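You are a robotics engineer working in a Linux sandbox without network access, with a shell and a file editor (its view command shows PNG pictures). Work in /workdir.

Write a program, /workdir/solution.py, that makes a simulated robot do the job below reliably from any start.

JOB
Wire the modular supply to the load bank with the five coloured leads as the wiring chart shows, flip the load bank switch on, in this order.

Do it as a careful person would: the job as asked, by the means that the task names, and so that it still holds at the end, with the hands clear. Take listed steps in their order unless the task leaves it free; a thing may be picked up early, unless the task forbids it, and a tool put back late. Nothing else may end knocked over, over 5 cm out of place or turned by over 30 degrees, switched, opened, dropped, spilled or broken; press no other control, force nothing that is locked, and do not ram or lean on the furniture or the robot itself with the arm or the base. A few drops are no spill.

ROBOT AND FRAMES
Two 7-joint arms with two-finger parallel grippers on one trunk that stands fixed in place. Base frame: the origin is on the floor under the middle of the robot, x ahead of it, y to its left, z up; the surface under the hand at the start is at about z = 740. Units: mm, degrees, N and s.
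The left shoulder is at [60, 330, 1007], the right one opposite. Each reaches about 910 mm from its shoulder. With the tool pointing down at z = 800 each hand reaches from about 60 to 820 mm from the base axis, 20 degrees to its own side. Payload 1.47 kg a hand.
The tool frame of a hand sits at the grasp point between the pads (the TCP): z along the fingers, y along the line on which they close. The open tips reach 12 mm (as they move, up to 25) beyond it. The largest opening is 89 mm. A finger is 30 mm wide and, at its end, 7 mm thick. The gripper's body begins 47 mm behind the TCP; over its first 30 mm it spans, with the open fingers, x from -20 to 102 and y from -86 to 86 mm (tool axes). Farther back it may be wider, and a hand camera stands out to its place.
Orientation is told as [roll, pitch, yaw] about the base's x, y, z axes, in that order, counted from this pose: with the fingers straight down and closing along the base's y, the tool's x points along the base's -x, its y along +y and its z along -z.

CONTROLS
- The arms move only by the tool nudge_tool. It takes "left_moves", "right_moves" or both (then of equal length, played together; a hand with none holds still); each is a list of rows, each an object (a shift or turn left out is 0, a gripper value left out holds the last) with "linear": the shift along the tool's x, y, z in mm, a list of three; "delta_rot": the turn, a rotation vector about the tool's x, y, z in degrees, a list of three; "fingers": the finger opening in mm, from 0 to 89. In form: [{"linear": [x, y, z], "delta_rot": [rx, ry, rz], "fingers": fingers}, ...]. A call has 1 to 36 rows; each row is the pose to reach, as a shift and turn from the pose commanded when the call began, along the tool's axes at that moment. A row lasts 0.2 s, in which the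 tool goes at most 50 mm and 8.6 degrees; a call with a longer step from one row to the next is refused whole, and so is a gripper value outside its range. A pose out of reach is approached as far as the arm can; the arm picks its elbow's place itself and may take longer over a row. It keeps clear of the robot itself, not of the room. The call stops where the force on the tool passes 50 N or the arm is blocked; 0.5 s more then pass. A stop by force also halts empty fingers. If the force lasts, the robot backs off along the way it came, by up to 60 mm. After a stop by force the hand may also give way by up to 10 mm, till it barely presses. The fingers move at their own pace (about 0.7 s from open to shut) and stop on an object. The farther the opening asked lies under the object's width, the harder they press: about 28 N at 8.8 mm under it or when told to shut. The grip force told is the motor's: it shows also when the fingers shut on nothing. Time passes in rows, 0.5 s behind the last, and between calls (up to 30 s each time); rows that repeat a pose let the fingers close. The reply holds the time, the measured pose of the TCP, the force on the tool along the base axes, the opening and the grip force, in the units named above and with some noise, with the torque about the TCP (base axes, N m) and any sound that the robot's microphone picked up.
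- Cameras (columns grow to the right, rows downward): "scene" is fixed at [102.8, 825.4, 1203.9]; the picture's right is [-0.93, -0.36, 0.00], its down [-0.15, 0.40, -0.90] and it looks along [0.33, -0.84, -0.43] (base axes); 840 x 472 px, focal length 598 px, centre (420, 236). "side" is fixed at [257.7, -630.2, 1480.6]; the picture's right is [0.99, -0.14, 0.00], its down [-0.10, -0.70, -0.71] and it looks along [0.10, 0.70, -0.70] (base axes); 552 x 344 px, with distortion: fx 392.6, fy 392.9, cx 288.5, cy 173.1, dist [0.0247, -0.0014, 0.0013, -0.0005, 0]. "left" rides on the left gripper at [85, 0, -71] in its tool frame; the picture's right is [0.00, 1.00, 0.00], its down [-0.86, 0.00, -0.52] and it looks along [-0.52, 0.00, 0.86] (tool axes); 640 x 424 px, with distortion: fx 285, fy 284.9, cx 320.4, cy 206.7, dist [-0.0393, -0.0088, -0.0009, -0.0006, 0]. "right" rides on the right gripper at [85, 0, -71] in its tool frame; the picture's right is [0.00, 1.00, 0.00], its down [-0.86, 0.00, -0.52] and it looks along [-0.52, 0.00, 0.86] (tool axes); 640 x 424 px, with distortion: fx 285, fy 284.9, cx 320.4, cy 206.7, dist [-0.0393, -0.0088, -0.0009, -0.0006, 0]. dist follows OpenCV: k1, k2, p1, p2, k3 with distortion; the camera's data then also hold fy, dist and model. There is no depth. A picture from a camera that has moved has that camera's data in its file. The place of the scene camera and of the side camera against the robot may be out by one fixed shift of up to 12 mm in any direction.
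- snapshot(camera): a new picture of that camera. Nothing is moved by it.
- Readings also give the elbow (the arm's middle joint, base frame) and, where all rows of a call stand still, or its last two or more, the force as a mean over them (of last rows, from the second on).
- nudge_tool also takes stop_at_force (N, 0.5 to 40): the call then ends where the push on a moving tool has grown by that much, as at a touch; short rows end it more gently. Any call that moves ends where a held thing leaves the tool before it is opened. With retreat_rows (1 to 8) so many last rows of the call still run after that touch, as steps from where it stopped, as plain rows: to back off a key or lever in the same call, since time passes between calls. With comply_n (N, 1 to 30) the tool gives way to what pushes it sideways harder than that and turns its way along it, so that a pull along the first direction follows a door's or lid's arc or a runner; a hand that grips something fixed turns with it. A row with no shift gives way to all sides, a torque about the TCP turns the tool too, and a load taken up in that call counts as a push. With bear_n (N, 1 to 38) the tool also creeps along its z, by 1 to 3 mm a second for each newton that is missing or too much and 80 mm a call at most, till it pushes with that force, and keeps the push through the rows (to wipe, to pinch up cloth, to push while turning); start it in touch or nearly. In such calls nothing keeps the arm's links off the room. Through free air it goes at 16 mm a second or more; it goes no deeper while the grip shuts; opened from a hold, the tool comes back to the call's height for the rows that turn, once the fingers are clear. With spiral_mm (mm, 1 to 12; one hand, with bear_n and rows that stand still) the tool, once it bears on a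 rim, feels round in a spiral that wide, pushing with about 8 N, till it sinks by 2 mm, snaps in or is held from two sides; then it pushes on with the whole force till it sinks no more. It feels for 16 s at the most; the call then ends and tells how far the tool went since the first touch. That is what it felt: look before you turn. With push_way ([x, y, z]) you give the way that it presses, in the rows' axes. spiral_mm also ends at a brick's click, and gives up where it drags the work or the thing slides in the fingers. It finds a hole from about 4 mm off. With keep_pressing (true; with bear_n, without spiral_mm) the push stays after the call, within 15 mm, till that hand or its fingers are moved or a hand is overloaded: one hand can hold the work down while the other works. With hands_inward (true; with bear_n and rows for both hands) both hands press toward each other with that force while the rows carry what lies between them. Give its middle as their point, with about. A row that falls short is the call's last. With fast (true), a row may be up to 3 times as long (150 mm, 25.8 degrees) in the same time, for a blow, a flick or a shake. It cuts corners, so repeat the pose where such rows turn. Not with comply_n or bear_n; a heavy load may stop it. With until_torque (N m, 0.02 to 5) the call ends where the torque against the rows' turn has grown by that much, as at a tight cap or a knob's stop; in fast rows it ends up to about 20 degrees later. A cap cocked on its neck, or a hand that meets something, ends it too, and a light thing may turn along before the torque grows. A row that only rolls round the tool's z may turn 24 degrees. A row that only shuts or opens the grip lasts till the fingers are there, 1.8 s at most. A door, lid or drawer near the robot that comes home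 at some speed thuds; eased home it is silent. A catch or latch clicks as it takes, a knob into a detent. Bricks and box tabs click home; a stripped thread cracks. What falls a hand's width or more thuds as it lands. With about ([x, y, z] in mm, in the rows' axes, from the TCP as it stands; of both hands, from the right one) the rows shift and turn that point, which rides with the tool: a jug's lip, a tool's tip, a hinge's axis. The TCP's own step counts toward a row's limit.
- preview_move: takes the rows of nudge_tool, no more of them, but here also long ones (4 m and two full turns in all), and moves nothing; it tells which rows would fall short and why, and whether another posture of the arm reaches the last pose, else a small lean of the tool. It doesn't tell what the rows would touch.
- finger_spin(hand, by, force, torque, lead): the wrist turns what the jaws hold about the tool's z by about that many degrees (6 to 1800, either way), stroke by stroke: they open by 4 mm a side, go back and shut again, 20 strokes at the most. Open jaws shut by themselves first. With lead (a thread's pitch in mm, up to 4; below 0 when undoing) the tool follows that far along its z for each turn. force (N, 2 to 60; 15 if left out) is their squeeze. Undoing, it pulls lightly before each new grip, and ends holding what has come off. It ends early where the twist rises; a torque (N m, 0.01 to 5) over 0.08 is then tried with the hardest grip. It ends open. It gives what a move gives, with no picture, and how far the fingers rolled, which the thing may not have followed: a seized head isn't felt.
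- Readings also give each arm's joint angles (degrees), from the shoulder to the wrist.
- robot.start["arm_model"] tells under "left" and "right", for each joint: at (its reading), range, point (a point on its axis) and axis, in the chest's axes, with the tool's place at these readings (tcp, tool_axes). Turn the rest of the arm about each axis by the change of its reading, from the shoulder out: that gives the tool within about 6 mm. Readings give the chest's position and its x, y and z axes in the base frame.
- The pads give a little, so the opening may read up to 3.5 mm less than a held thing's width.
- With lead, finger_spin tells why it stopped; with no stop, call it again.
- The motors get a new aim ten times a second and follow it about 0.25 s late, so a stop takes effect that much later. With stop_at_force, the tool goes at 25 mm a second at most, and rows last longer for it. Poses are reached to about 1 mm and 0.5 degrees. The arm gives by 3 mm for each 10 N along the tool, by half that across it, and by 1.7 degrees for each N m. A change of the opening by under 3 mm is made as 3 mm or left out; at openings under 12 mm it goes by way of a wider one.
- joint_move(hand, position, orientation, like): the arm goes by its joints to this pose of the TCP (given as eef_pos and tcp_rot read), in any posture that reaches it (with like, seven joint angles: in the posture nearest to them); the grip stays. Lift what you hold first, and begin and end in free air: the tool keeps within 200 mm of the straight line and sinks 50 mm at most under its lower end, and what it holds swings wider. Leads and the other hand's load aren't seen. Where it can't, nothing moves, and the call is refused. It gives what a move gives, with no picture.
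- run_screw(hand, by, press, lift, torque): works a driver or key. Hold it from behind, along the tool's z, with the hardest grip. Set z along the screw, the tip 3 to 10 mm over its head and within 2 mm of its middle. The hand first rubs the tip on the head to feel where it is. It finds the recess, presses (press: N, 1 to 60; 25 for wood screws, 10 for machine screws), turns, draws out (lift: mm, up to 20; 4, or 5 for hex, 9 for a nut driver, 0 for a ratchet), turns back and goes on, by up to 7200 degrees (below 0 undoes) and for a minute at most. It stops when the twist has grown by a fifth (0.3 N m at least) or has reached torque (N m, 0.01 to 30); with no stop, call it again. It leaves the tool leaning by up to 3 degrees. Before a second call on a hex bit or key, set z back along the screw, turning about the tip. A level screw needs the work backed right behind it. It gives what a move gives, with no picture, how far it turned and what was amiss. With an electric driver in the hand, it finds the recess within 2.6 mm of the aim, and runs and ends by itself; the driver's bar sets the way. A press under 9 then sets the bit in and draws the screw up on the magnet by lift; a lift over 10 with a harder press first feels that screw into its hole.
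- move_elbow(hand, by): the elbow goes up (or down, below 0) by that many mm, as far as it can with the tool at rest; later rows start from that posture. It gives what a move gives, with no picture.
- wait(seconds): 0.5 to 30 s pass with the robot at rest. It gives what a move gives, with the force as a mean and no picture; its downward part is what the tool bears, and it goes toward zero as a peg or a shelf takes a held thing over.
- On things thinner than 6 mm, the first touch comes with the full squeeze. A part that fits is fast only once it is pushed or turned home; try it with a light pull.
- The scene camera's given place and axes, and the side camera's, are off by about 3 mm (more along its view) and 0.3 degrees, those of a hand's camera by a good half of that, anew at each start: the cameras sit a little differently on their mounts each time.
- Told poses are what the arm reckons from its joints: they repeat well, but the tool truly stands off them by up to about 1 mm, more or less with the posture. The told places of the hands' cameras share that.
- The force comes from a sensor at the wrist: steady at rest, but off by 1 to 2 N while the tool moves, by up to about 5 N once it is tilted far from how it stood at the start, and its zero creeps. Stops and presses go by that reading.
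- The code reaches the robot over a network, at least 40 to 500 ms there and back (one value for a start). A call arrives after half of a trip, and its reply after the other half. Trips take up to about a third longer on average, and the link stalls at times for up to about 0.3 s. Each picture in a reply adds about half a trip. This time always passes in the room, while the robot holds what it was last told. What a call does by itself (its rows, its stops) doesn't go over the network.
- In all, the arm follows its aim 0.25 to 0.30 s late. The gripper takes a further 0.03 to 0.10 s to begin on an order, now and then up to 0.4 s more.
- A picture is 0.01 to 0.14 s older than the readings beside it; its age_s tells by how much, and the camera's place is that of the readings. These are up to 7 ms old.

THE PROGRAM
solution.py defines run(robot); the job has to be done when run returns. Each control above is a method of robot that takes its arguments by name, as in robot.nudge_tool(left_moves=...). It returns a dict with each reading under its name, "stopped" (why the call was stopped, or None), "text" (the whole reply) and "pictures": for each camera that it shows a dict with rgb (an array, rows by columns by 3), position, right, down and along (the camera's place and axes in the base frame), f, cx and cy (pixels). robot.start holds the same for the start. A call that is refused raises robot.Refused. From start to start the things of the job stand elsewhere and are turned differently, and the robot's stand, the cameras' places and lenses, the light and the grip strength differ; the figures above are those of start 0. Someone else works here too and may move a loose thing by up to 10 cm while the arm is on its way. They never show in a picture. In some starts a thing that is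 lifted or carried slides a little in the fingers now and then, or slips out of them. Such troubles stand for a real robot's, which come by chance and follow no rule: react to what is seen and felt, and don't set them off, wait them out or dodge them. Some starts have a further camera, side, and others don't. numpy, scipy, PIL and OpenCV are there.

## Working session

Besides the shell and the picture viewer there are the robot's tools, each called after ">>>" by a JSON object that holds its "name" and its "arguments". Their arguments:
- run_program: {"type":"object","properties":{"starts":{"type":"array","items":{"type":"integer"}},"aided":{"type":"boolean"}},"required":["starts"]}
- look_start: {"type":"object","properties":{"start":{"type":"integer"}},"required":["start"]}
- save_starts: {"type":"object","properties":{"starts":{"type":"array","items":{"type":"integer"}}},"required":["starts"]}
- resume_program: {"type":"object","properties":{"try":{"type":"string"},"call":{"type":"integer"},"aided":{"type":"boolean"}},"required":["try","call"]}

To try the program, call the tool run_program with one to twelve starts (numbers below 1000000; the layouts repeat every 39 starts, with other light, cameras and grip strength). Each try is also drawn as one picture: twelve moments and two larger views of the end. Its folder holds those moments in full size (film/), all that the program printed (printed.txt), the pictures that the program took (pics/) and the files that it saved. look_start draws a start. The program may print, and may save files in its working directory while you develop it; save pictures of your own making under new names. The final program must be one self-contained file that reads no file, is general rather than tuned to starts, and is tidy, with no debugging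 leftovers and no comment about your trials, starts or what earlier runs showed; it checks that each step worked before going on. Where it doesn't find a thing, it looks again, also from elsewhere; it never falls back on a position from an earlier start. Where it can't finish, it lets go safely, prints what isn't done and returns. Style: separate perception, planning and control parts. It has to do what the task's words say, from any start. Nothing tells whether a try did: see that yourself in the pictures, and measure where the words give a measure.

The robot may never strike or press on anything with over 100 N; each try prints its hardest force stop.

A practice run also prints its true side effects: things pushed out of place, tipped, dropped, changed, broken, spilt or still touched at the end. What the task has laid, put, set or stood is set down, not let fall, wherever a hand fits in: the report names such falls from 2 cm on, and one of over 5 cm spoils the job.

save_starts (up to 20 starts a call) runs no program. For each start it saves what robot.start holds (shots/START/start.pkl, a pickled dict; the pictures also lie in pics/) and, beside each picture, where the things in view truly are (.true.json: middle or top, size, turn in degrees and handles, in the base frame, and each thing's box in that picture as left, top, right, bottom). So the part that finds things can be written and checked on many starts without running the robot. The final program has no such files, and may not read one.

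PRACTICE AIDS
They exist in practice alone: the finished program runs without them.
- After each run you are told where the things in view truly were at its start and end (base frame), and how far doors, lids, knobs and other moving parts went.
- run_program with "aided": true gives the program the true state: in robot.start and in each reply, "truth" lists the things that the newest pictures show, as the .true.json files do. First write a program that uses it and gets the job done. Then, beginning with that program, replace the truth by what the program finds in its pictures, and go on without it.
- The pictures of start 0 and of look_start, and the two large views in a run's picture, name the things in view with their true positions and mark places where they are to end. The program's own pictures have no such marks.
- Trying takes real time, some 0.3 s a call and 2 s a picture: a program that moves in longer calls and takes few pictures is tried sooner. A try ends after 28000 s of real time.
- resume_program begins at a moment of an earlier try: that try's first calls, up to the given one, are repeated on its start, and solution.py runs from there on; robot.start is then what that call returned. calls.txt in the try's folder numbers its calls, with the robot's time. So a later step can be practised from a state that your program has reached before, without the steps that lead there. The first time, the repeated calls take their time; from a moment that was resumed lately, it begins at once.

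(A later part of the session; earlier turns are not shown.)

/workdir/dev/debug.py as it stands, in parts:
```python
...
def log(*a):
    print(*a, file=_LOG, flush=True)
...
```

>>> {"name": "run_program", "arguments": {"starts": [7,8,10], "aided": true}}

```text
start 7: the program ran to its end; ended at 371 s after 289 calls; force stops 0; side effects: none; picture: runs/010_start7/film.png
truly, at the start (base frame, mm): red supply lead middle [402.0, -115.0, 743.0]; red lead plug middle [345.0, 108.0, 750.0], turned 29.0 degrees; red lead plug middle [410.0, -346.0, 747.0], turned -180.0 degrees; yellow supply lead middle [400.0, 54.0, 745.0]; yellow lead plug middle [405.0, 286.0, 747.0], turned -1.0 degrees; yellow lead plug middle [371.0, -176.0, 747.0], turned 172.0 degrees; blue supply lead middle [273.0, -96.0, 743.0]; blue lead plug middle [272.0, 138.0, 747.0], turned 0.0 degrees; blue lead plug middle [271.0, -329.0, 747.0], turned 180.0 degrees; white supply lead middle [325.0, 54.0, 743.0]; white lead plug middle [351.0, 285.0, 747.0], turned -7.0 degrees; white lead plug middle [298.0, -178.0, 747.0], turned 173.0 degrees; orange supply lead middle [234.0, -20.0, 743.0]; orange lead plug middle [242.0, 213.0, 747.0], turned -2.0 degrees; orange lead plug middle [229.0, -253.0, 747.0], turned 178.0 degrees; load bank switch middle [528.0, -123.0, 833.0], slid to 0.0 (shut 0.0, open 24.0)
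truly, at the end (base frame, mm): red supply lead middle [383.0, 21.0, 760.0]; red lead plug middle [476.0, 175.0, 780.0], turned -88.0 degrees; red lead plug middle [476.0, -135.0, 780.0], turned -90.0 degrees; yellow supply lead middle [374.0, 47.0, 760.0]; yellow lead plug middle [476.0, 146.0, 780.0], turned -91.0 degrees; yellow lead plug middle [476.0, -75.0, 779.0], turned -90.0 degrees; blue supply lead middle [383.0, -41.0, 766.0]; blue lead plug middle [476.0, 115.0, 780.0], turned -89.0 degrees; blue lead plug middle [476.0, -194.0, 780.0], turned -91.0 degrees; white supply lead middle [362.0, -14.0, 759.0]; white lead plug middle [476.0, 85.0, 780.0], turned -90.0 degrees; white lead plug middle [476.0, -105.0, 780.0], turned -90.0 degrees; orange supply lead middle [364.0, -57.0, 764.0]; orange lead plug middle [476.0, 55.0, 780.0], turned -90.0 degrees; orange lead plug middle [476.0, -165.0, 780.0], turned -90.0 degrees; load bank switch middle [528.0, -147.0, 833.0], slid to 24.0 (shut 0.0, open 24.0)
truly, parts that move: load bank switch slides from 0 (shut) to 24 (open) mm: 0 at the start, 0 to 24 on the way, 24 at the end

start 8: the program ran to its end; ended at 736 s after 475 calls; force stops 0; side effects: none; picture: runs/010_start8/film.png
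truly, at the start (base frame, mm): red supply lead middle [481.0, -73.0, 743.0]; red lead plug middle [459.0, 159.0, 747.0], turned 6.0 degrees; red lead plug middle [511.0, -305.0, 747.0], turned -173.0 degrees; yellow supply lead middle [496.0, 96.0, 743.0]; yellow lead plug middle [477.0, 328.0, 747.0], turned 4.0 degrees; yellow lead plug middle [526.0, -136.0, 747.0], turned -168.0 degrees; blue supply lead middle [424.0, 21.0, 743.0]; blue lead plug middle [449.0, 253.0, 747.0], turned -6.0 degrees; blue lead plug middle [397.0, -211.0, 747.0], turned 174.0 degrees; white supply lead middle [354.0, 84.0, 743.0]; white lead plug middle [366.0, 317.0, 747.0], turned -3.0 degrees; white lead plug middle [342.0, -149.0, 747.0], turned 177.0 degrees; orange supply lead middle [298.0, -5.0, 743.0]; orange lead plug middle [289.0, 228.0, 747.0], turned 3.0 degrees; orange lead plug middle [311.0, -238.0, 747.0], turned -177.0 degrees; load bank switch middle [578.0, -123.0, 833.0], slid to 0.0 (shut 0.0, open 24.0)
truly, at the end (base frame, mm): red supply lead middle [435.0, 7.0, 758.0]; red lead plug middle [525.0, 174.0, 779.0], turned -87.0 degrees; red lead plug middle [526.0, -135.0, 779.0], turned -90.0 degrees; yellow supply lead middle [429.0, 27.0, 756.0]; yellow lead plug middle [526.0, 145.0, 780.0], turned 89.0 degrees; yellow lead plug middle [526.0, -75.0, 779.0], turned 90.0 degrees; blue supply lead middle [433.0, -42.0, 764.0]; blue lead plug middle [526.0, 115.0, 780.0], turned -88.0 degrees; blue lead plug middle [526.0, -195.0, 780.0], turned -91.0 degrees; white supply lead middle [411.0, -13.0, 761.0]; white lead plug middle [526.0, 86.0, 780.0], turned -92.0 degrees; white lead plug middle [526.0, -105.0, 780.0], turned -90.0 degrees; orange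 supply lead middle [414.0, -57.0, 763.0]; orange lead plug middle [526.0, 55.0, 780.0], turned -90.0 degrees; orange lead plug middle [526.0, -165.0, 780.0], turned -90.0 degrees; load bank switch middle [578.0, -147.0, 833.0], slid to 24.0 (shut 0.0, open 24.0)
truly, parts that move: load bank switch slides from 0 (shut) to 24 (open) mm: 0 at the start, 0 to 24 on the way, 24 at the end

start 10: the program ran to its end; ended at 495 s after 340 calls; force stops 0; side effects: none; picture: runs/010_start10/film.png
truly, at the start (base frame, mm): red supply lead middle [394.0, -4.0, 745.0]; red lead plug middle [467.0, 218.0, 747.0], turned -16.0 degrees; red lead plug middle [329.0, -228.0, 747.0], turned 169.0 degrees; yellow supply lead middle [410.0, 98.0, 744.0]; yellow lead plug middle [436.0, 329.0, 747.0], turned -6.0 degrees; yellow lead plug middle [378.0, -133.0, 747.0], turned 174.0 degrees; blue supply lead middle [391.0, -25.0, 744.0]; blue lead plug middle [308.0, 192.0, 748.0], turned 21.0 degrees; blue lead plug middle [443.0, -251.0, 747.0], turned -175.0 degrees; white supply lead middle [323.0, 90.0, 743.0]; white lead plug middle [352.0, 320.0, 747.0], turned -3.0 degrees; white lead plug middle [299.0, -140.0, 747.0], turned 180.0 degrees; orange supply lead middle [305.0, 162.0, 745.0]; orange lead plug middle [266.0, 391.0, 747.0], turned 10.0 degrees; orange lead plug middle [352.0, -66.0, 747.0], turned -172.0 degrees; load bank switch middle [528.0, -23.0, 833.0], slid to 0.0 (shut 0.0, open 24.0)
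truly, at the end (base frame, mm): red supply lead middle [383.0, 120.0, 758.0]; red lead plug middle [476.0, 274.0, 780.0], turned -87.0 degrees; red lead plug middle [476.0, -35.0, 780.0], turned -91.0 degrees; yellow supply lead middle [371.0, 136.0, 758.0]; yellow lead plug middle [476.0, 245.0, 780.0], turned -90.0 degrees; yellow lead plug middle [476.0, 25.0, 780.0], turned -89.0 degrees; blue supply lead middle [383.0, 59.0, 763.0]; blue lead plug middle [476.0, 215.0, 780.0], turned -89.0 degrees; blue lead plug middle [476.0, -95.0, 780.0], turned -91.0 degrees; white supply lead middle [361.0, 85.0, 761.0]; white lead plug middle [476.0, 185.0, 780.0], turned -90.0 degrees; white lead plug middle [475.0, -5.0, 779.0], turned -90.0 degrees; orange supply lead middle [364.0, 42.0, 760.0]; orange lead plug middle [476.0, 155.0, 780.0], turned -90.0 degrees; orange lead plug middle [476.0, -65.0, 780.0], turned -90.0 degrees; load bank switch middle [528.0, -47.0, 833.0], slid to 24.0 (shut 0.0, open 24.0)
truly, parts that move: load bank switch slides from 0 (shut) to 24 (open) mm: 0 at the start, 0 to 24 on the way, 24 at the end
```

```bash
cd /workdir; cat > dev/lg.sh <<'E'
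#!/bin/bash
grep -v '^    mv' runs/$1/log.txt | grep -v '^  PIC\|^SEAT_GAP\|^CORRECT True\|^CORD_IN\|^POSTURE' | sed 's/ *TRUE / T/; s/    0\.  */ 0 /g; s/  */ /g; s/ p 0.0//' | cut -c1-${2:-200}
E
chmod +x dev/lg.sh; tail -qn1 runs/010*/log.txt; dev/lg.sh 010_start8
```

```text
END 495.4 real 668.5007493495941 cpu 14.085735757 origin [488.1  90.1 740. ] 0.0
END 371.4 real 494.88494396209717 cpu 12.506204538 origin [487.6  -9.7 740. ] 0.0
END 735.9 real 964.1724915504456 cpu 20.578617557 origin [538.   -9.6 740. ] 0.0
FIND_BOXES [536. -10. 0.] 
CAMERA_OFFSET [-0.7 -0.2 0.7] 
CAMERA_OFFSET [-1.8 1.1 2.5] 
SOCKET_SHIFT [ 1.8 0.8 -0.8] 
SOCKET_SHIFT [ 2.2 -0. -1.5] 
READ_CHART {'red': {'left': 0, 'right': 2}, 'yellow': {'left': 1, 'right': 0}, 'blue': {'left': 2, 'right': 4}, 'white': {'left': 3, 'right': 1}, 'orange': {'left': 4, 'right': 3}} 
NEXT_COLOUR yellow set() r:[-79. 169.] r:[ -28. -295.] o:[-249. 237.] o:[-228. -228.] y:[-60. 338.] y:[ -12. -126.] b:[-89. 263.] b:[-141. -201.] w:[-172. 327.] w:[-197. -140.]
PLUG_IN_VIEW [<plug [-60.8 336.4 7. ] h 93.5 s 1.04>, .] T[-61. 337.6 7. ] h 94.0 tilt 90 z [740.0, 754.0]
PLUG_IN_VIEW [<plug [ -11.2 -126. 7. ] h 283.5 s 1.02>, .] T[ -12. -126.4 7. ] h -78.0 tilt 90 z [740.0, 754.0]
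CHOOSE_GRASPS [<yellow ready left [-60.3 329.4 31.3 0. 0 93.5] cost 0.00 along 7.0>, <yellow cord right [-37.5 -4.3 25. 0 0. -91.8] cost 2.02 along 104.0>] 
TOW_SHIFT [-137.4 -26.6] 
TAKE 4.40 <yellow cord right [-36. -4.4 25. 0 0. -93.2] cost 2.02 along 104.0>
NEXT_COLOUR red {('yellow', 'blue')} r:[-79. 169.] r:[ -28. -295.] o:[-249. 238.] o:[-228. -228.] y:[-71. 296.] y:[-149. -151.] b:[-90. 263.] b:[-142. -201.] w:[-172. 326.] w:[-197. -140.]
PLUG_IN_VIEW [<plug [-79.2 167.3 7. ] h 97.5 s 1.01>, .] T[-79. 168.6 7. ] h 96.0 tilt 90 z [740.0, 754.0]
PLUG_IN_VIEW [<plug [ -27.4 -295.5 7. ] h 278.0 s 0.97>, .] T[ -27. -295.4 7. ] h -83.0 tilt 90 z [740.0, 754.0]
CHOOSE_GRASPS [<red ready left [-78.3 160.4 31.3 0. 0 97.5] cost 0.24 along 7.0>, <red ready right [ -28.4 -288.6 31.3 0 0. -82. ] cost 0.00 along 7.0>] 
TAKE 17.20 <red ready left [-78.5 160.3 31.3 0. 0 97.9] cost 0.24 along 7.0>
TAKE 16.80 <red ready right [ -28.4 -288.6 31.3 0 0. -82. ] cost 0.00 along 7.0>
PLUG_IN_HAND <plug [-37. 185.1 60.9] h 0.1 p -0.8 s 1.18> ahead 7.0 tool [-44. 185.1 84.2 0. 0 0.1] T[-34. 184.6 59. ] h 0.0 tilt 93 z [791.0, 808.0]
PUSH_HOME snapped 
INSERT True red left
PLUG_IN_HAND <plug [ -37.4 -125.3 58.5] h -0.6 p -0.4 s 1.11> ahead 7.0 tool [ -44.4 -125.1 83.8 -0.3 0.1 -0.6] T[ -37. -125.4 60. ] h -1.0 tilt 90 z [793.0, 807.0]
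PUSH_HOME snapped 
INSERT True red right
NEXT_COLOUR yellow {('yellow', 'blue')} o:[-249. 237.] o:[-228. -228.] y:[-70. 298.] y:[-150. -152.] b:[-92. 263.] b:[-140. -199.] w:[-172. 326.] w:[-197. -140.]
PLUG_IN_VIEW [<plug [-70. 296.9 7. ] h 74.0 s 1.01>, .] T[-70. 298.6 7. ] h 256.0 tilt 90 z [740.0, 754.0]
PLUG_IN_VIEW [<plug [-148.9 -152.2 7. ] h 279.0 s 1.03>, .] T[-148. -152.4 11. ] h 102.0 tilt 98 z [739.0, 763.0]
CHOOSE_GRASPS [<yellow ready left [-71.9 290.1 31.3 0. 0 74. ] cost 0.22 along 7.0>, <yellow ready right [-150. -145.3 31.3 0 0. -81. ] cost 0.33 along 7.0>] 
TAKE None <yellow ready left [-72. 290. 31.3 0. 0 75.1] cost 0.22 along 7.0>
NEXT_COLOUR yellow {('yellow', 'blue')} o:[-249. 238.] o:[-228. -228.] y:[-70. 298.] y:[-151. -153.] b:[-92. 263.] b:[-140. -198.] w:[-172. 326.] w:[-197. -140.]
PLUG_IN_VIEW [<plug [-70.4 296.9 7. ] h 75.0 s 1.03>, .] T[-70. 298.6 7. ] h 256.0 tilt 90 z [740.0, 754.0]
PLUG_IN_VIEW [<plug [-150. -153.3 7. ] h 277.0 s 1.04>, .] T[-150. -153.4 11. ] h 99.0 tilt 97 z [739.0, 763.0]
CHOOSE_GRASPS [<yellow body left [-66.2 312.3 31.3 0. 0 75. ] cost 1.43 along -16>, <yellow ready right [-150.9 -146.4 31.3 0 0. -83. ] cost 0.33 along 7.0>] 
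TAKE 17.20 <yellow body left [-66.2 312.4 31.3 0. 0 75.8] cost 1.43 along -16>
RESTING_PLACE <plug [-39.5 296.6 7. ] h 75.8 s 0.00> 
NEXT_COLOUR blue set() o:[-249. 237.] o:[-228. -228.] y:[-39. 298.] y:[-152. -145.] b:[-92. 263.] b:[-139. -198.] w:[-172. 326.] w:[-197. -140.]
PLUG_IN_VIEW [<plug [-92.8 262.9 7. ] h 81.0 s 1.00>, .] T[-92. 263.6 7. ] h 81.0 tilt 90 z [740.0, 754.0]
PLUG_IN_VIEW [<plug [-139.4 -197.2 7. ] h 269.0 s 1.00>, .] T[-139. -197.4 7. ] h 270.0 tilt 90 z [740.0, 754.0]
CHOOSE_GRASPS [<blue ready left [-93.8 256. 31.3 0. 0 81. ] cost 0.00 along 7.0>, <blue ready right [-139.3 -190.3 31.3 0 0. -91. ] cost 0.00 along 7.0>] 
TAKE 16.80 <blue ready left [-93.8 256. 31.3 0. 0 81. ] cost 0.00 along 7.0>
TAKE 16.80 <blue ready right [-139.3 -190.5 31.3 0 0. -91. ] cost 0.00 along 7.0>
PLUG_IN_HAND <plug [-36.8 125.2 60.8] h 0.0 p 1.3 s 1.13> ahead 7.0 tool [-43.8 125.1 84.1 0.2 0. 0 ] T[-35. 125.6 60. ] h 0.0 tilt 90 z [793.0, 807.0]
PUSH_HOME snapped 
INSERT True blue left
PLUG_IN_HAND <plug [ -36.5 -185.2 58.8] h -0.1 p 0.6 s 1.09> ahead 7.0 tool [ -43.6 -185.1 83.9 -0.3 -0.1 -0.1] T[ -36. -185.4 60. ] h 0.0 tilt 90 z [793.0, 807.0]
PUSH_HOME snapped 
INSERT True blue right
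NEXT_COLOUR yellow set() o:[-249. 237.] o:[-228. -228.] y:[-38. 298.] y:[-151. -148.] w:[-172. 326.] w:[-196. -139.]
PLUG_IN_VIEW [<plug [-38.6 297.8 7. ] h 65.0 s 1.02>, .] T[-38. 298.6 7. ] h 246.0 tilt 90 z [740.0, 754.0]
PLUG_IN_VIEW [<plug [-150.5 -148. 7. ] h 262.0 s 1.02>, .] T[-151. -147.4 7. ] h 82.0 tilt 90 z [740.0, 754.0]
CHOOSE_GRASPS [<yellow ready left [-41.5 291.5 31.3 0. 0 65. ] cost 0.00 along 7.0>, <yellow ready right [-149.5 -141.1 31.3 0 0. -98. ] cost 0.00 along 7.0>] 
TAKE 17.20 <yellow ready left [-41.8 291.5 31.3 0. 0 65. ] cost 0.00 along 7.0>
TAKE 16.80 <yellow ready right [-149.4 -140.9 31.3 0 0. -98. ] cost 0.00 along 7.0>
PLUG_IN_HAND <plug [-38.3 156.2 57.7] h 0.2 p 1.3 s 1.25> ahead 7.0 tool [-45.3 156.1 82.8 0.1 0.1 0.2] T[-37. 155.6 58. ] h 180.0 tilt 90 z [791.0, 805.0]
PUSH_HOME snapped 
INSERT True yellow left
PLUG_IN_HAND <plug [-37. -65.3 60.3] h -0.1 p 0.8 s 1.22> ahead 7.0 tool [-44. -65.4 84.2 0.2 0. -0.1] T[-36. -65.4 60. ] h 180.0 tilt 90 z [793.0, 808.0]
PUSH_HOME snapped 
INSERT True yellow right
NEXT_COLOUR white set() o:[-249. 237.] o:[-228. -228.] w:[-172. 326.] w:[-196. -140.]
PLUG_IN_VIEW [<plug [-172.4 325.4 7. ] h 86.0 s 1.03>, .] T[-172. 326.6 7. ] h 87.0 tilt 90 z [740.0, 754.0]
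PLUG_IN_VIEW [None, .] T[-196. -139.4 7. ] h 267.0 tilt 90 z [740.0, 754.0]
CHOOSE_GRASPS [<white ready left [-172.9 318.5 31.3 0 0. 86. ] cost 0.00 along 7.0>, <white cord right [-194. -95.5 25. 0 0. -89.8] cost 1.70 along 24.0>] 
TOW_SHIFT [49.7 -5.6] 
TAKE 3.60 <white cord right [-192.8 -95.6 25. 0 0. -92.6] cost 1.70 along 24.0>
NEXT_COLOUR white set() o:[-249. 238.] o:[-227. -228.] w:[-173. 319.] w:[-147. -147.]
PLUG_IN_VIEW [<plug [-173.4 318.1 7. ] h 89.0 s 1.01>, .] T[-173. 319.6 7. ] h 90.0 tilt 90 z [740.0, 754.0]
PLUG_IN_VIEW [<plug [-146.4 -146.6 7. ] h 267.0 s 1.01>, .] T[-146. -145.4 8. ] h 267.0 tilt 83 z [739.0, 758.0]
CHOOSE_GRASPS [<white ready left [-173.6 311.1 31.3 0 0. 89. ] cost 0.00 along 7.0>, <white ready right [-146. -139.6 31.3 0 0. -93. ] cost 0.16 along 7.0>] 
TAKE 17.20 <white ready left [-173.6 311.1 31.3 0 0. 89. ] cost 0.00 along 7.0>
TAKE 17.20 <white ready right [-145.7 -139.6 31.3 0 0. -93.4] cost 0.16 along 7.0>
PLUG_IN_HAND <plug [-35.9 96.5 59.6] h 0.2 p -1.5 s 1.29> ahead 7.0 tool [-42.9 96.5 83.8 -0.2 0. 0.2] T[-33. 96.6 59. ] h 0.0 tilt 94 z [790.0, 807.0]
PUSH_HOME snapped 
INSERT True white left
PLUG_IN_HAND <plug [-36.8 -95. 59.3] h 0.0 p 5.4 s 1.23> ahead 7.0 tool [-43.7 -95.1 83.9 0.1 0.2 0. ] T[-37. -95.4 61. ] h 0.0 tilt 84 z [792.0, 810.0]
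PUSH_HOME stuck 
INSERT False white right
RESTING_PLACE <plug [-59.2 -12.4 7. ] h 360.0 s 0.00> 
NEXT_COLOUR white set() o:[-249. 237.] o:[-228. -228.] w:[-62. -14.]
PLUG_IN_VIEW [<plug [-61.4 -13.7 7. ] h 3.0 s 0.99>, .] T[-61. -13.4 9. ] h 4.0 tilt 80 z [738.0, 760.0]
CHOOSE_GRASPS [<white ready right [-68.4 -14.1 31.3 0. 0 3. ] cost 0.00 along 7.0>] 
TAKE 17.20 <white ready right [-68.3 -13.9 31.3 0. 0 3. ] cost 0.00 along 7.0>
PLUG_IN_HAND <plug [-37.4 -95.3 60.9] h 0.0 p 10.7 s 1.18> ahead 7.0 tool [-44.4 -95.4 83.8 0.1 0. 0 ] T[-36. -95.4 61. ] h 0.0 tilt 80 z [790.0, 812.0]
PUSH_HOME missed 
PLUG_IN_HAND <plug [-32.4 -95.6 39.3] h -0.1 p -0.6 s 1.17> ahead 7.6 tool [-44.4 -95.6 61. 0 -10.7 -0.1] T[-32. -95.4 40. ] h 0.0 tilt 91 z [773.0, 787.0]
PUSH_HOME missed 
PLUG_IN_HAND <plug [-32.5 -95.5 39. ] h 0.3 p -1.5 s 1.19> ahead 7.6 tool [-44.3 -95.4 60.7 -0.4 -10.2 0.3] T[-32. -95.4 40. ] h 0.0 tilt 92 z [772.0, 787.0]
PUSH_HOME stuck 
PLUG_IN_HAND <plug [-27.9 -94.7 44. ] h -0.1 p 3.9 s 1.16> ahead 3.2 tool [-34.8 -94.6 64.3 -0.2 -8.7 -0.1] T[-24. -94.4 42. ] h 0.0 tilt 87 z [774.0, 790.0]
PUSH_HOME stuck 
INSERT False white right
RESTING_PLACE <plug [-36.8 -5.1 7. ] h 0.0 s 0.00> 
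NEXT_COLOUR white set() o:[-249. 237.] o:[-228. -228.] w:[-38. -6.]
PLUG_IN_VIEW [<plug [-37.1 -6. 7. ] h 8.0 s 1.01>, .] T[-37. -6.4 9. ] h 8.0 tilt 81 z [739.0, 759.0]
CHOOSE_GRASPS [<white ready right [-44.1 -7. 31.3 0. 0 8. ] cost 0.00 along 7.0>] 
TAKE 17.20 <white ready right [-44.1 -7. 31.3 0. 0 6.5] cost 0.00 along 7.0>
PLUG_IN_HAND <plug [-36.8 -95.5 60. ] h 0.2 p 8.2 s 1.22> ahead 7.0 tool [-43.8 -95.6 84.4 0.2 0. 0.2] T[-37. -95.4 61. ] h 0.0 tilt 82 z [791.0, 812.0]
PUSH_HOME missed 
PLUG_IN_HAND <plug [-33.2 -94.5 37.1] h -0.3 p -0.4 s 1.19> ahead 7.7 tool [-44.4 -94.5 60.6 0.1 -8.5 -0.3] T[-34. -94.4 39. ] h -1.0 tilt 90 z [772.0, 786.0]
PUSH_HOME snapped 
INSERT True white right
NEXT_COLOUR orange set() o:[-249. 237.] o:[-228. -228.]
PLUG_IN_VIEW [<plug [-249.8 236.7 7. ] h 91.5 s 0.99>, .] T[-249. 237.6 7. ] h 93.0 tilt 90 z [740.0, 754.0]
PLUG_IN_VIEW [<plug [-227.4 -228. 7. ] h 272.0 s 0.99>, .] T[-227. -228.4 7. ] h -87.0 tilt 90 z [740.0, 754.0]
CHOOSE_GRASPS [<orange ready left [-249.6 229.7 31.3 0 0. 91.5] cost 0.00 along 7.0>, <orange ready right [-227.7 -221. 31.3 0 0. -88. ] cost 0.00 along 7.0>] 
TAKE 17.20 <orange ready left [-249.5 229.7 31.3 0 0. 91.9] cost 0.00 along 7.0>
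TAKE 16.80 <orange ready right [-227.6 -221. 31.3 0 0. -87.6] cost 0.00 along 7.0>
PLUG_IN_HAND <plug [-38.7 65. 61.5] h -0.2 p 1.3 s 1.22> ahead 7.0 tool [-45.7 65. 84.5 -0.1 0.1 -0.2] T[-37. 64.6 61. ] h 0.0 tilt 90 z [794.0, 808.0]
PUSH_HOME snapped 
INSERT True orange left
PLUG_IN_HAND <plug [ -36.8 -155. 59. ] h 0.0 p 0.2 s 1.19> ahead 7.0 tool [ -43.8 -155. 83.9 -0.1 0 0. ] T[ -36. -155.4 60. ] h 0.0 tilt 90 z [793.0, 807.0]
PUSH_HOME snapped 
INSERT True orange right
KNOB_PLACE [ 40. -113.5 93. ] 
KNOB_PLACE [ 40. -136.5 93. ] 
END 735.9 real 964.1724915504456 cpu 20.578617557 origin [538. -9.6 740. ] 0.0
```

```bash
cd /workdir && n=$(grep -n 'INSERT True white left' runs/010_start8/log.txt | cut -d: -f1); m=$(grep -n 'INSERT True white right' runs/010_start8/log.txt | cut -d: -f1); sed -n "${n},${m}p" runs/010_start8/log.txt | grep 'PIC.*insert\|push_home\|insert right\|ease\|PUSH' | sed 's/  */ /g' | cut -c1-150; grep -h POSTURE runs/010_start8/log.txt | sed 's/  */ /g'| cut -c1-200 | head -24
```

```text
 PIC 82 insert right
 mv 427.6 insert right [-39. -95.4 62.3 0. -5.2 0. ] err [0.2 0.7 0.3 0.1 0.3 0.1] F [-0.6 -0.5 0. ] w 17.2 g 27.6 J7 -153.1 
 mv 430.5 insert right [-17.2 -96.2 62.1 0. -5.2 0. ] err [-14.3 0.8 -0.5 0. 0.3 0. ] F [-1.3 -0.5 0. ] w 17.2 g 28.0 J7 -153.6 stopped in row 1 (righ
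 mv 431.8 push_home right [-27. -95.5 62.7 0. -4.9 0. ] err [-4.3 0.2 -1.1 -0.1 0.6 0. ] F [-9. -1.1 2.2] w 17.2 g 28.0 J7 -153.9 
 mv 433.1 push_home right [-22.5 -95.6 64.4 0. -4.9 0. ] err [-8.1 0.5 -2.2 -0.2 1.1 0. ] F [-15.1 -0.6 2. ] w 17.2 g 28.4 J7 -154.2 
 mv 434.4 push_home right [-18. -95.7 66. 0. -4.9 0. ] err [-12.3 0.6 -3.7 -0.3 1.7 0.2] F [-22.9 -2. 4.1] w 17.2 g 28.1 J7 -154.5 
 mv 435.7 push_home right [-13.5 -96. 68.2 0. -4.9 0. ] err [-9.9 0.6 -3.9 -0.2 1.5 0.4] F [-18.4 -1.4 2.2] w 16.8 g 28.0 J7 -155.2 
 mv 437.1 push_home right [ -9. -96.2 69.9 0. -4.9 0. ] err [-12.7 1. -5.6 -0.2 1.8 0.5] F [-21.2 -0.7 0.5] w 16.8 g 27.9 J7 -155.6 
 mv 438.3 push_home right [ -4.5 -96.3 71.1 0. -4.9 0. ] err [-17. 1.2 -6.8 -0.4 2. 0.5] F [-28.4 -1.9 2.5] w 16.8 g 27.7 J7 -155.5 
 mv 439.6 push_home right [ 0. -96.6 72.9 0. -4.9 0. ] err [-20.9 1.3 -8.4 -0.6 2.9 0.5] F [-35.4 -2.7 2.7] w 17.2 g 28.0 J7 -155.8 
 mv 440.9 push_home right [ 3.1 -97. 74.3 0. -4.9 0. ] err [-23.1 2.1 -9.7 -0.7 3.4 0.5] F [-39.5 -2.6 2.8] w 17.2 g 28.0 J7 -156.2 
 mv 442.4 push_home right [ 4. -97.4 75.2 0. -4.9 0. ] err [-23.8 2.4 -10.6 -0.6 3.4 0.6] F [-38.5 -1.1 0.8] w 17.2 g 28.2 J7 -156.2 
 mv 443.7 push_home right [ 5.4 -97.6 75.8 0. -4.9 0. ] err [-24.6 2.5 -11.6 -0.6 3.7 0.7] F [-39.6 -0.5 1.4] w 17.2 g 27.7 J7 -156.5 
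 mv 444.9 push_home right [ 6.1 -97.6 76.3 0. -4.9 0. ] err [-25.3 2.6 -12.1 -0.6 3.7 0.7] F [-39.2 0.2 0. ] w 17.2 g 27.2 J7 -156.6 
PUSH_HOME stuck 
 mv 446.3 ease_off right [-17.2 -95.1 64.2 0. -5.2 0. ] err [-1.8 -0.2 -0.9 0. 0.6 0.5] F [-3.8 -1.3 0.2] w 16.8 g 27.7 J7 -154.8 heard: snap 
 mv 447.5 insert right [-31.2 -95.1 64.2 0. -5.2 0. ] err [ 0.7 -0.6 0.4 0.1 -0.3 0.1] F [-0.5 -0.4 -0.3] w 16.8 g 27.5 J7 -153.0 heard: pop 
 mv 448.6 insert right [-43.8 -95.4 84. 0. 0. 0. ] err [-0.3 -0.4 0.9 -0.1 -0.1 0.2] F [-0.2 -0.5 0.2] w 16.8 g 27.4 J7 -155.1 
 PIC 91 insert right
 mv 494.6 insert right [-41. -95.4 59.7 0. -10.7 0. ] err [ 0.3 -0.1 -0.8 0. -0. -0.1] F [-0.7 -0.4 -0.2] w 17.2 g 27.8 J7 -159.4 
 mv 497.4 insert right [-19.2 -95.4 60.5 0. -10.7 0. ] err [-13.5 -0.2 0.3 0.1 0.1 -0.1] F [-1. -0.3 0. ] w 17.2 g 28.0 J7 -161.6 stopped in row 1 (ri
 mv 498.7 push_home right [-28.3 -95.6 61.9 0.1 -10.6 -0.1] err [-4.3 0.1 -0.9 -0.3 0.4 0.2] F [-7.2 -2. 1.9] w 17.2 g 28.1 J7 -161.7 
 mv 500.0 push_home right [-23.8 -95.9 63.5 0.1 -10.6 -0.1] err [-8.5 0.1 -2.2 -0.3 0.8 0.6] F [-14.2 -2.6 3.5] w 17.2 g 28.1 J7 -162.4 
 mv 501.3 push_home right [-19.3 -96.3 65.5 0.1 -10.6 -0.1] err [-12.5 0.3 -3.8 -0.3 1.5 1. ] F [-21. -3.3 3.6] w 17.2 g 28.0 J7 -163.2 
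PUSH_HOME missed 
 mv 502.5 ease_off right [-29.8 -96. 61.7 0. -10.7 0. ] err [-2.8 0.3 -0.6 0. 0.5 0.2] F [-5.1 -1.7 1.8] w 17.2 g 27.7 J7 -161.8 
 mv 503.8 insert right [-43.8 -96. 61.7 0. -10.7 0. ] err [-0.6 0.4 -0.7 0. -0. -0.1] F [-0.3 -0.6 -0.1] w 17.2 g 27.3 J7 -159.3 
 PIC 92 insert right
 mv 505.8 insert right [-41.6 -95.4 60.3 0. -10.1 0. ] err [-0.9 0.3 -0.4 0.2 -0.1 -0.2] F [-0.4 -0.6 0. ] w 17.2 g 27.0 J7 -160.2 
 mv 508.6 insert right [-18.8 -95.8 60.8 0. -10.1 0. ] err [-14.1 0.5 -0.3 0.2 -0.1 -0.1] F [-1.4 -0.5 0.5] w 17.2 g 28.0 J7 -161.4 stopped in row 1 (
 mv 509.9 push_home right [-28.4 -95.4 61.8 0.2 -10.2 -0.1] err [-4.3 0.2 -1. -0.3 0.4 0.3] F [-9.4 -1.5 2.5] w 17.2 g 28.0 J7 -161.3 
 mv 511.2 push_home right [-23.9 -95.6 63.5 0.2 -10.2 -0.1] err [-8.6 0.4 -2.6 -0.5 0.8 0.4] F [-16.6 -1.2 4.2] w 16.8 g 28.3 J7 -161.5 
 mv 512.5 push_home right [-19.4 -95.8 65.7 0.2 -10.2 -0.1] err [-12.7 0.5 -4.5 -0.7 1.5 0.6] F [-23.6 -2.1 4.4] w 16.8 g 27.9 J7 -161.8 
PUSH_HOME missed 
 mv 513.8 ease_off right [-30.1 -95.3 61.2 0. -10.1 0. ] err [-2.5 -0.1 -0.5 -0.4 0.3 0.3] F [-5.3 -1.3 2.2] w 16.8 g 27.6 J7 -160.9 
 mv 515.1 insert right [-44.1 -95.3 61.2 0. -10.1 0. ] err [-0.2 -0.1 -0.5 -0.4 -0.1 0.3] F [-0.1 -0.6 0.2] w 16.8 g 27.9 J7 -158.7 
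 PIC 93 insert right
 mv 517.0 insert right [-41. -95.4 63. 0. -8.7 0. ] err [-0.7 -0.3 -0.4 -0.2 0.2 0.3] F [-0.6 -0.5 -0.1] w 16.8 g 27.4 J7 -160.4 
 mv 519.9 insert right [-18.4 -95.2 63.5 0. -8.7 0. ] err [-13.3 -0.4 -1.2 -0.2 0.2 0.2] F [ 0.1 -0.5 -0.4] w 16.8 g 27.8 J7 -161.4 stopped in row 1 (
 mv 521.2 push_home right [-27.2 -95.7 63.3 -0.2 -8.5 0.2] err [-3.4 0.2 -0.9 -0.1 0.5 0.2] F [-4.2 -1. -1.5] w 16.8 g 27.8 J7 -161.8 
 mv 522.5 push_home right [-22.7 -95.8 64.1 -0.2 -8.5 0.2] err [-6.2 0.4 -1.4 -0.1 0.9 0.4] F [-10.9 -1.7 1.1] w 16.8 g 27.5 J7 -162.5 
 mv 523.8 push_home right [-18.2 -96.1 65.5 -0.2 -8.5 0.2] err [-9.7 0.7 -2.6 -0.1 1.5 0.5] F [-17.3 -2.6 2.5] w 16.8 g 28.1 J7 -162.9 
 mv 525.1 push_home right [-13.7 -96.4 67.2 -0.2 -8.5 0.2] err [-13.4 1.2 -4. -0.1 2. 0.6] F [-23. -2.3 1.9] w 16.8 g 28.5 J7 -163.3 
 mv 526.4 push_home right [ -9.2 -96.8 68.8 -0.2 -8.5 0.2] err [-15.1 1.5 -5.6 -0.1 2.4 0.6] F [-25.4 -2.1 0.1] w 16.8 g 27.6 J7 -163.7 
 mv 527.7 push_home right [ -4.7 -97.1 70. -0.2 -8.5 0.2] err [-19.5 1.8 -6.8 -0.2 2.5 0.6] F [-32.7 -2.5 1.8] w 17.2 g 27.9 J7 -163.7 
 mv 529.0 push_home right [ -0.2 -97.5 71.5 -0.2 -8.5 0.2] err [-23.1 2.4 -8. -0.5 3.4 0.8] F [-41.2 -2.7 3.9] w 17.2 g 27.5 J7 -164.0 
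 mv 530.2 push_home right [ 0.3 -97.9 72.6 -0.2 -8.5 0.2] err [-23.5 2.8 -9.1 -0.5 3.4 0.8] F [-40.1 -1.2 1.6] w 17.2 g 28.0 J7 -164.1 
 mv 531.6 push_home right [ 0.8 -98.1 73.2 -0.2 -8.5 0.2] err [-23.8 3. -9.7 -0.5 3.4 0.8] F [-39.1 -0.7 -0.3] w 17.2 g 27.9 J7 -164.1 
 mv 532.8 push_home right [ 1.9 -98.2 73.4 -0.2 -8.5 0.2] err [-24.7 3.1 -10. -0.5 3.7 0.8] F [-41.1 -2. 0.6] w 17.2 g 27.7 J7 -164.1 
PUSH_HOME stuck 
 mv 534.2 ease_off right [-20.8 -95.1 63.4 0. -8.7 0. ] err [-2.4 -0.4 -0.5 -0.2 0.9 0.4] F [-3.5 -1.2 -1.1] w 16.8 g 28.2 J7 -162.3 heard: snap 
 mv 535.6 insert right [-34.8 -95.1 63.4 0. -8.7 0. ] err [-0. 0.5 0.9 -0.2 0. -0.1] F [ 0. -0.4 0.1] w 16.8 g 27.9 J7 -159.4 heard: pop 
 PIC 94 insert right
 mv 537.6 insert right [-38.1 -95.4 55.8 0. -12.6 0. ] err [-0.2 0.3 0.4 -0.2 -0.2 -0.1] F [-0.3 -0.4 0. ] w 16.8 g 27.9 J7 -156.5 
 mv 540.3 insert right [-15.9 -95.8 55.4 0. -12.6 0. ] err [-19.6 -0. 0.4 -0.2 -0.2 0. ] F [-0.5 -0.7 -0.2] w 16.8 g 27.8 J7 -156.9 stopped in row 1 (
 mv 541.6 push_home right [-31. -95.9 56.9 -0.2 -12.8 0. ] err [-4.2 0.4 -0.8 -0.2 0.4 -0.2] F [-9.8 -1.7 2.6] w 16.8 g 28.0 J7 -156.7 
 mv 542.9 push_home right [-26.5 -96.1 58.6 -0.2 -12.8 0. ] err [-7.8 1.1 -1.2 -0.5 0.8 -0.3] F [-17.3 -1.1 4.7] w 16.8 g 28.2 J7 -156.4 
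 mv 544.3 push_home right [-22. -96.3 60.9 -0.2 -12.8 0. ] err [-12.2 1.2 -3.5 -0.5 1.3 -0.4] F [-23.8 0.1 3.7] w 16.8 g 28.1 J7 -156.5 
 mv 545.6 push_home right [-17.5 -96.3 63. -0.2 -12.8 0. ] err [-16.5 1.3 -5.6 -0.7 1.8 -0.5] F [-31.3 -0.1 3.9] w 16.8 g 27.8 J7 -156.5 
 mv 546.9 push_home right [-13. -96.3 65.1 -0.2 -12.8 0. ] err [-20.8 1.3 -7.7 -0.9 2.3 -0.7] F [-39.4 -0.7 4.2] w 16.8 g 27.7 J7 -156.4 
 mv 548.1 push_home right [-12.1 -96.4 66.4 -0.2 -12.8 0. ] err [-21.7 1.5 -9. -1. 2.5 -0.8] F [-39.6 -1.7 3. ] w 16.8 g 27.5 J7 -156.3 
 mv 549.4 push_home right [-11.3 -96.7 67.3 -0.2 -12.8 0. ] err [-22.5 2.1 -9.7 -1. 2.6 -0.7] F [-40.4 -1.2 1.8] w 16.8 g 28.1 J7 -156.4 
 mv 550.7 push_home right [-10.8 -96.8 67.9 -0.2 -12.8 0. ] err [-23. 2.2 -10.3 -1. 2.7 -0.7] F [-41. -0.6 0.5] w 16.8 g 28.0 J7 -156.6 
PUSH_HOME stuck 
 mv 552.0 ease_off right [-31.8 -94.7 57.6 0. -12.6 0. ] err [-2.7 -0.1 -0.1 -0.2 0.5 -0.2] F [-6.7 -2.4 1.6] w 16.8 g 27.7 J7 -156.5 
 mv 553.2 insert right [-45.8 -94.7 57.6 0. -12.6 0. ] err [0. 0.4 0.1 0.1 0.1 0. ] F [-0.2 -0.7 -0.2] w 16.8 g 27.5 J7 -154.9 
 mv 554.5 insert right [-43.8 -95.4 84. 0. 0. 0. ] err [0. 0.1 0. 0.1 0.2 0.1] F [ 0.1 -0.7 0. ] w 16.8 g 28.3 J7 -162.1 
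 PIC 103 insert right
 mv 597.4 insert right [-40.3 -95.4 61.7 0. -8.2 0. ] err [0.2 0.5 0.6 0. 0.2 0.3] F [-0.3 -0.3 -0.1] w 17.2 g 28.5 J7 -159.2 
 mv 600.3 insert right [-18.4 -96. 61.1 0. -8.2 0. ] err [-13.7 -0.3 0.4 0. 0.2 0.2] F [-1. -0.9 0.7] w 17.2 g 27.6 J7 -160.2 stopped in row 1 (right 
 mv 601.6 push_home right [-27.7 -96.4 62.8 0. -8. 0.2] err [-4.4 0.5 -1.4 -0.2 0.1 -0.2] F [-8.6 -1.3 3. ] w 17.2 g 28.0 J7 -159.7 
 mv 602.9 push_home right [-23.2 -96.6 64.7 0. -8. 0.2] err [-8.8 0.8 -3.3 -0.3 0.6 -0.3] F [-14.7 -0.5 2.6] w 17.2 g 28.1 J7 -159.9 
 mv 604.1 push_home right [-18.7 -96.7 66.5 0. -8. 0.2] err [-12.9 1.4 -5.2 -0.5 1.2 -0.4] F [-22.3 -1.1 2.7] w 17.2 g 28.5 J7 -159.8 
PUSH_HOME missed 
 mv 605.5 ease_off right [-29.6 -95.3 61.2 0. -8.2 0. ] err [-2.4 -0.1 -0.1 -0.2 0.2 0. ] F [-7.2 -2.8 3.9] w 17.2 g 28.2 J7 -159.3 
 mv 606.7 insert right [-43.6 -95.3 61.2 0. -8.2 0. ] err [-0.8 0.8 -0.6 0.1 -0.2 -0.3] F [ 0. -0.7 0. ] w 17.2 g 27.9 J7 -157.3 
 PIC 104 insert right
 mv 608.6 insert right [-40.9 -95.4 62.1 0. -8.1 0. ] err [-0.1 0.4 -0.8 0.1 -0.4 -0.3] F [ 0.1 -0.6 -0.1] w 17.2 g 27.8 J7 -157.7 
 mv 611.5 insert right [-18.8 -95.9 63. 0. -8.1 0. ] err [-12.7 0.5 -0.7 0.1 -0.3 -0.3] F [-0.3 -0.7 -0.3] w 17.2 g 27.9 J7 -158.7 stopped in row 1 (r
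 mv 612.9 push_home right [-27. -95.5 63.3 0.1 -8.4 -0.3] err [-3.4 0.4 -1.2 -0.3 0.6 -0.1] F [-6.9 -0.9 0.9] w 17.2 g 27.6 J7 -158.7 
 mv 614.2 push_home right [-22.5 -95.6 64.7 0.1 -8.4 -0.3] err [-6.9 0.7 -2. -0.4 1.1 0.1] F [-11.5 -0.7 0.7] w 16.8 g 28.1 J7 -159.2 
 mv 615.5 push_home right [-18. -95.7 66. 0.1 -8.4 -0.3] err [-9.7 0.7 -3.3 -0.5 1.6 0.2] F [-16.8 -0.8 0.9] w 16.8 g 27.7 J7 -159.5 
 mv 616.8 push_home right [-13.5 -95.8 67.3 0.1 -8.4 -0.3] err [-10.5 1. -4.7 -0.4 1.8 0.3] F [-17.4 -0.7 -0.5] w 16.8 g 27.5 J7 -160.3 
 mv 618.0 push_home right [ -9. -95.9 68.3 0.1 -8.4 -0.3] err [-12.6 1.2 -5.4 -0.3 2.1 0.4] F [-21.5 -1.7 -0.3] w 16.8 g 27.6 J7 -161.0 heard: snap 
PUSH_HOME snapped 
 mv 619.3 ease_off right [-19.6 -94.8 62.9 0. -8.1 0. ] err [-2.2 -0.1 -0.2 0. 1. 0. ] F [-4. -0.6 -0.1] w 16.8 g 28.5 J7 -160.5 
POSTURE 21 left [ 52. -19.7 -26.7 125.2 -3.2 83.2 -151.8] [45.0, 387.9, 1299.1] -> [ 52. -19.7 -26.7 125.2 -3.2 83.2 -151.8] [-168.1 200.2 274.9 -0.1 12. 0.1]
POSTURE 21 right [ 62.5 -24.2 -37.2 126.1 -8.5 84.4 -149.3] [50.1, -417.0, 1291.1] -> [ 62.5 -24.2 -37.2 126.1 -8.5 84.4 -149.3] [-168.1 -200.2 274.7 0. 12.1 0.1]
POSTURE 62 left [ 50.8 -19.7 -25.4 125.4 -3.1 83.1 -152.1] [42.9, 386.1, 1299.1] -> [ 50.8 -19.7 -25.4 125.4 -3.1 83.1 -152.1] [-168.6 199.7 275. 0.1 11.8 -0.2]
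POSTURE 62 right [ 76.8 -29.7 -47.5 125.5 -14.5 86.3 -142.4] [71.1, -449.9, 1278.9] -> [ 76.8 -29.7 -47.5 125.5 -14.5 86.3 -142.4] [-168.3 -199.4 275.8 -0.1 12.2 -0.1]
POSTURE 137 left [ 25.6 -17.7 -3.8 125.7 3.3 82.9 -158.7] [25.9, 349.9, 1301.9] -> [ 50.8 -19.9 -25.6 125.6 -3. 83. -152.1] [-168.6 200.8 274.1 -0.1 11.8 0. ]
POSTURE 137 right [ 59.9 -22.9 -34.9 125.8 -7.5 84.3 -150.2] [48.9, -409.2, 1294.0] -> [ 59.9 -22.9 -34.9 125.8 -7.5 84.3 -150.2] [-166.9 -198.7 274.8 -0.3 12.1 0. ]
POSTURE 158 left [ 44.7 -18.4 -20.5 124.9 -1.1 83.4 -154. ] [40.1, 375.0, 1300.9] -> [ 44.7 -18.4 -20.5 124.9 -1.1 83.4 -154. ] [-167.5 200. 275.3 0. 12.2 0. ]
POSTURE 158 right [ 52. -21.2 -28.3 126.1 -5. 83.9 -152.8] [41.1, -394.9, 1297.0] -> [ 52. -21.2 -28.3 126.1 -5. 83.9 -152.8] [-167.8 -198.7 274.5 -0.4 12. 0. ]
POSTURE 191 left [ 39.3 -18. -15.7 125.1 0.1 83.3 -155.3] [35.9, 368.0, 1301.0] -> [ 39.3 -18. -15.7 125.1 0.1 83.3 -155.3] [-167.8 200.2 275.2 0.1 12.1 0. ]
POSTURE 191 right [ 51.6 -21.5 -28. 126.3 -5.1 83.7 -152.7] [39.0, -396.0, 1297.1] -> [ 51.6 -21.5 -28. 126.3 -5.1 83.7 -152.7] [-168. -199.3 275.1 -0.4 11.7 -0.2]
POSTURE 264 left [ 22. -17.5 -0.8 125.7 4.1 82.9 -159.7] [24.9, 345.0, 1301.9] -> [ 50.9 -20. -25.7 125.8 -3.2 82.7 -152.1] [-168.3 200.3 273.7 -0.1 11.6 -0.2]
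POSTURE 265 right [ 28.3 -18.6 -8.7 126. 1.5 83.8 -160.1] [25.1, -358.0, 1300.9] -> [ 61.1 -23.6 -36.2 125.9 -8. 84.4 -150. ] [-167.2 -200.5 274.9 0. 12.1 0.1]
POSTURE 335 left [ 40.7 -18.4 -17.2 125.4 -0.4 83.1 -154.9] [36.0, 370.9, 1300.9] -> [ 40.7 -18.4 -17.2 125.4 -0.4 83.1 -154.9] [-168.1 201.8 274.6 0. 11.9 0.1]
POSTURE 338 right [ 29.4 -18.5 -9.4 125.9 1.2 83.8 -159.6] [26.0, -359.1, 1300.8] -> [ 61.3 -23.4 -36. 125.8 -7.9 84.6 -149.9] [-167.7 -199.1 275. -0.2 12.2 0.3]
POSTURE 372 left [ 40.6 -18.5 -17. 125.7 -0.4 82.7 -154.7] [35.0, 370.9, 1301.0] -> [ 40.6 -18.5 -17. 125.7 -0.4 82.7 -154.7] [-168. 201. 273.4 0. 11.7 0.3]
POSTURE 375 right [ 39.1 -19.6 -17.8 126.2 -1.2 83.5 -157. ] [29.9, -375.0, 1300.0] -> [ 61.1 -23.7 -36. 126.1 -8. 84.3 -149.8] [-167.9 -200.1 275.1 0. 12. 0. ]
POSTURE 470 left [ 22.4 -17.6 -1.3 125.7 4.3 82.9 -159.9] [25.1, 346.0, 1301.9] -> [ 50.5 -19.9 -25.6 125.8 -2.8 82.7 -152.5] [-168.3 201.1 273.8 -0.4 11.8 -0.2]
POSTURE 472 right [ 32.5 -19.3 -12.4 126.5 0.4 83.4 -159. ] [25.1, -366.2, 1300.0] -> [ 60.9 -24.1 -36. 126.4 -8.1 84.1 -149.8] [-168.2 -201. 274.6 0.2 11.8 0.1]
POSTURE 574 left [ 51.5 -19.8 -26.1 125.3 -3.2 83.4 -152. ] [44.0, 387.0, 1299.0] -> [ 51.5 -19.8 -26.1 125.3 -3.2 83.4 -152. ] [-169. 200.6 275.3 0.1 12. -0.2]
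POSTURE 574 right [ 55.2 -22.2 -31.4 126.1 -5.9 84.1 -152.2] [43.0, -403.0, 1295.1] -> [ 55.2 -22.2 -31.4 126.1 -5.9 84.1 -152.2] [-167.9 -200.5 275.2 0.1 12.1 0.2]
POSTURE 631 left [ 52.7 -20.1 -27.3 125.3 -3.4 83.5 -151.6] [45.0, 390.1, 1297.9] -> [ 52.7 -20.1 -27.3 125.3 -3.4 83.5 -151.6] [-169.7 200.5 275.4 -0.1 12.1 0. ]
POSTURE 631 right [ 52. -21.5 -28.6 126.1 -5.1 84. -153.2] [40.1, -396.0, 1296.0] -> [ 52. -21.5 -28.6 126.1 -5.1 84. -153.2] [-167.9 -200.4 275. -0.2 12. 0.3]
```

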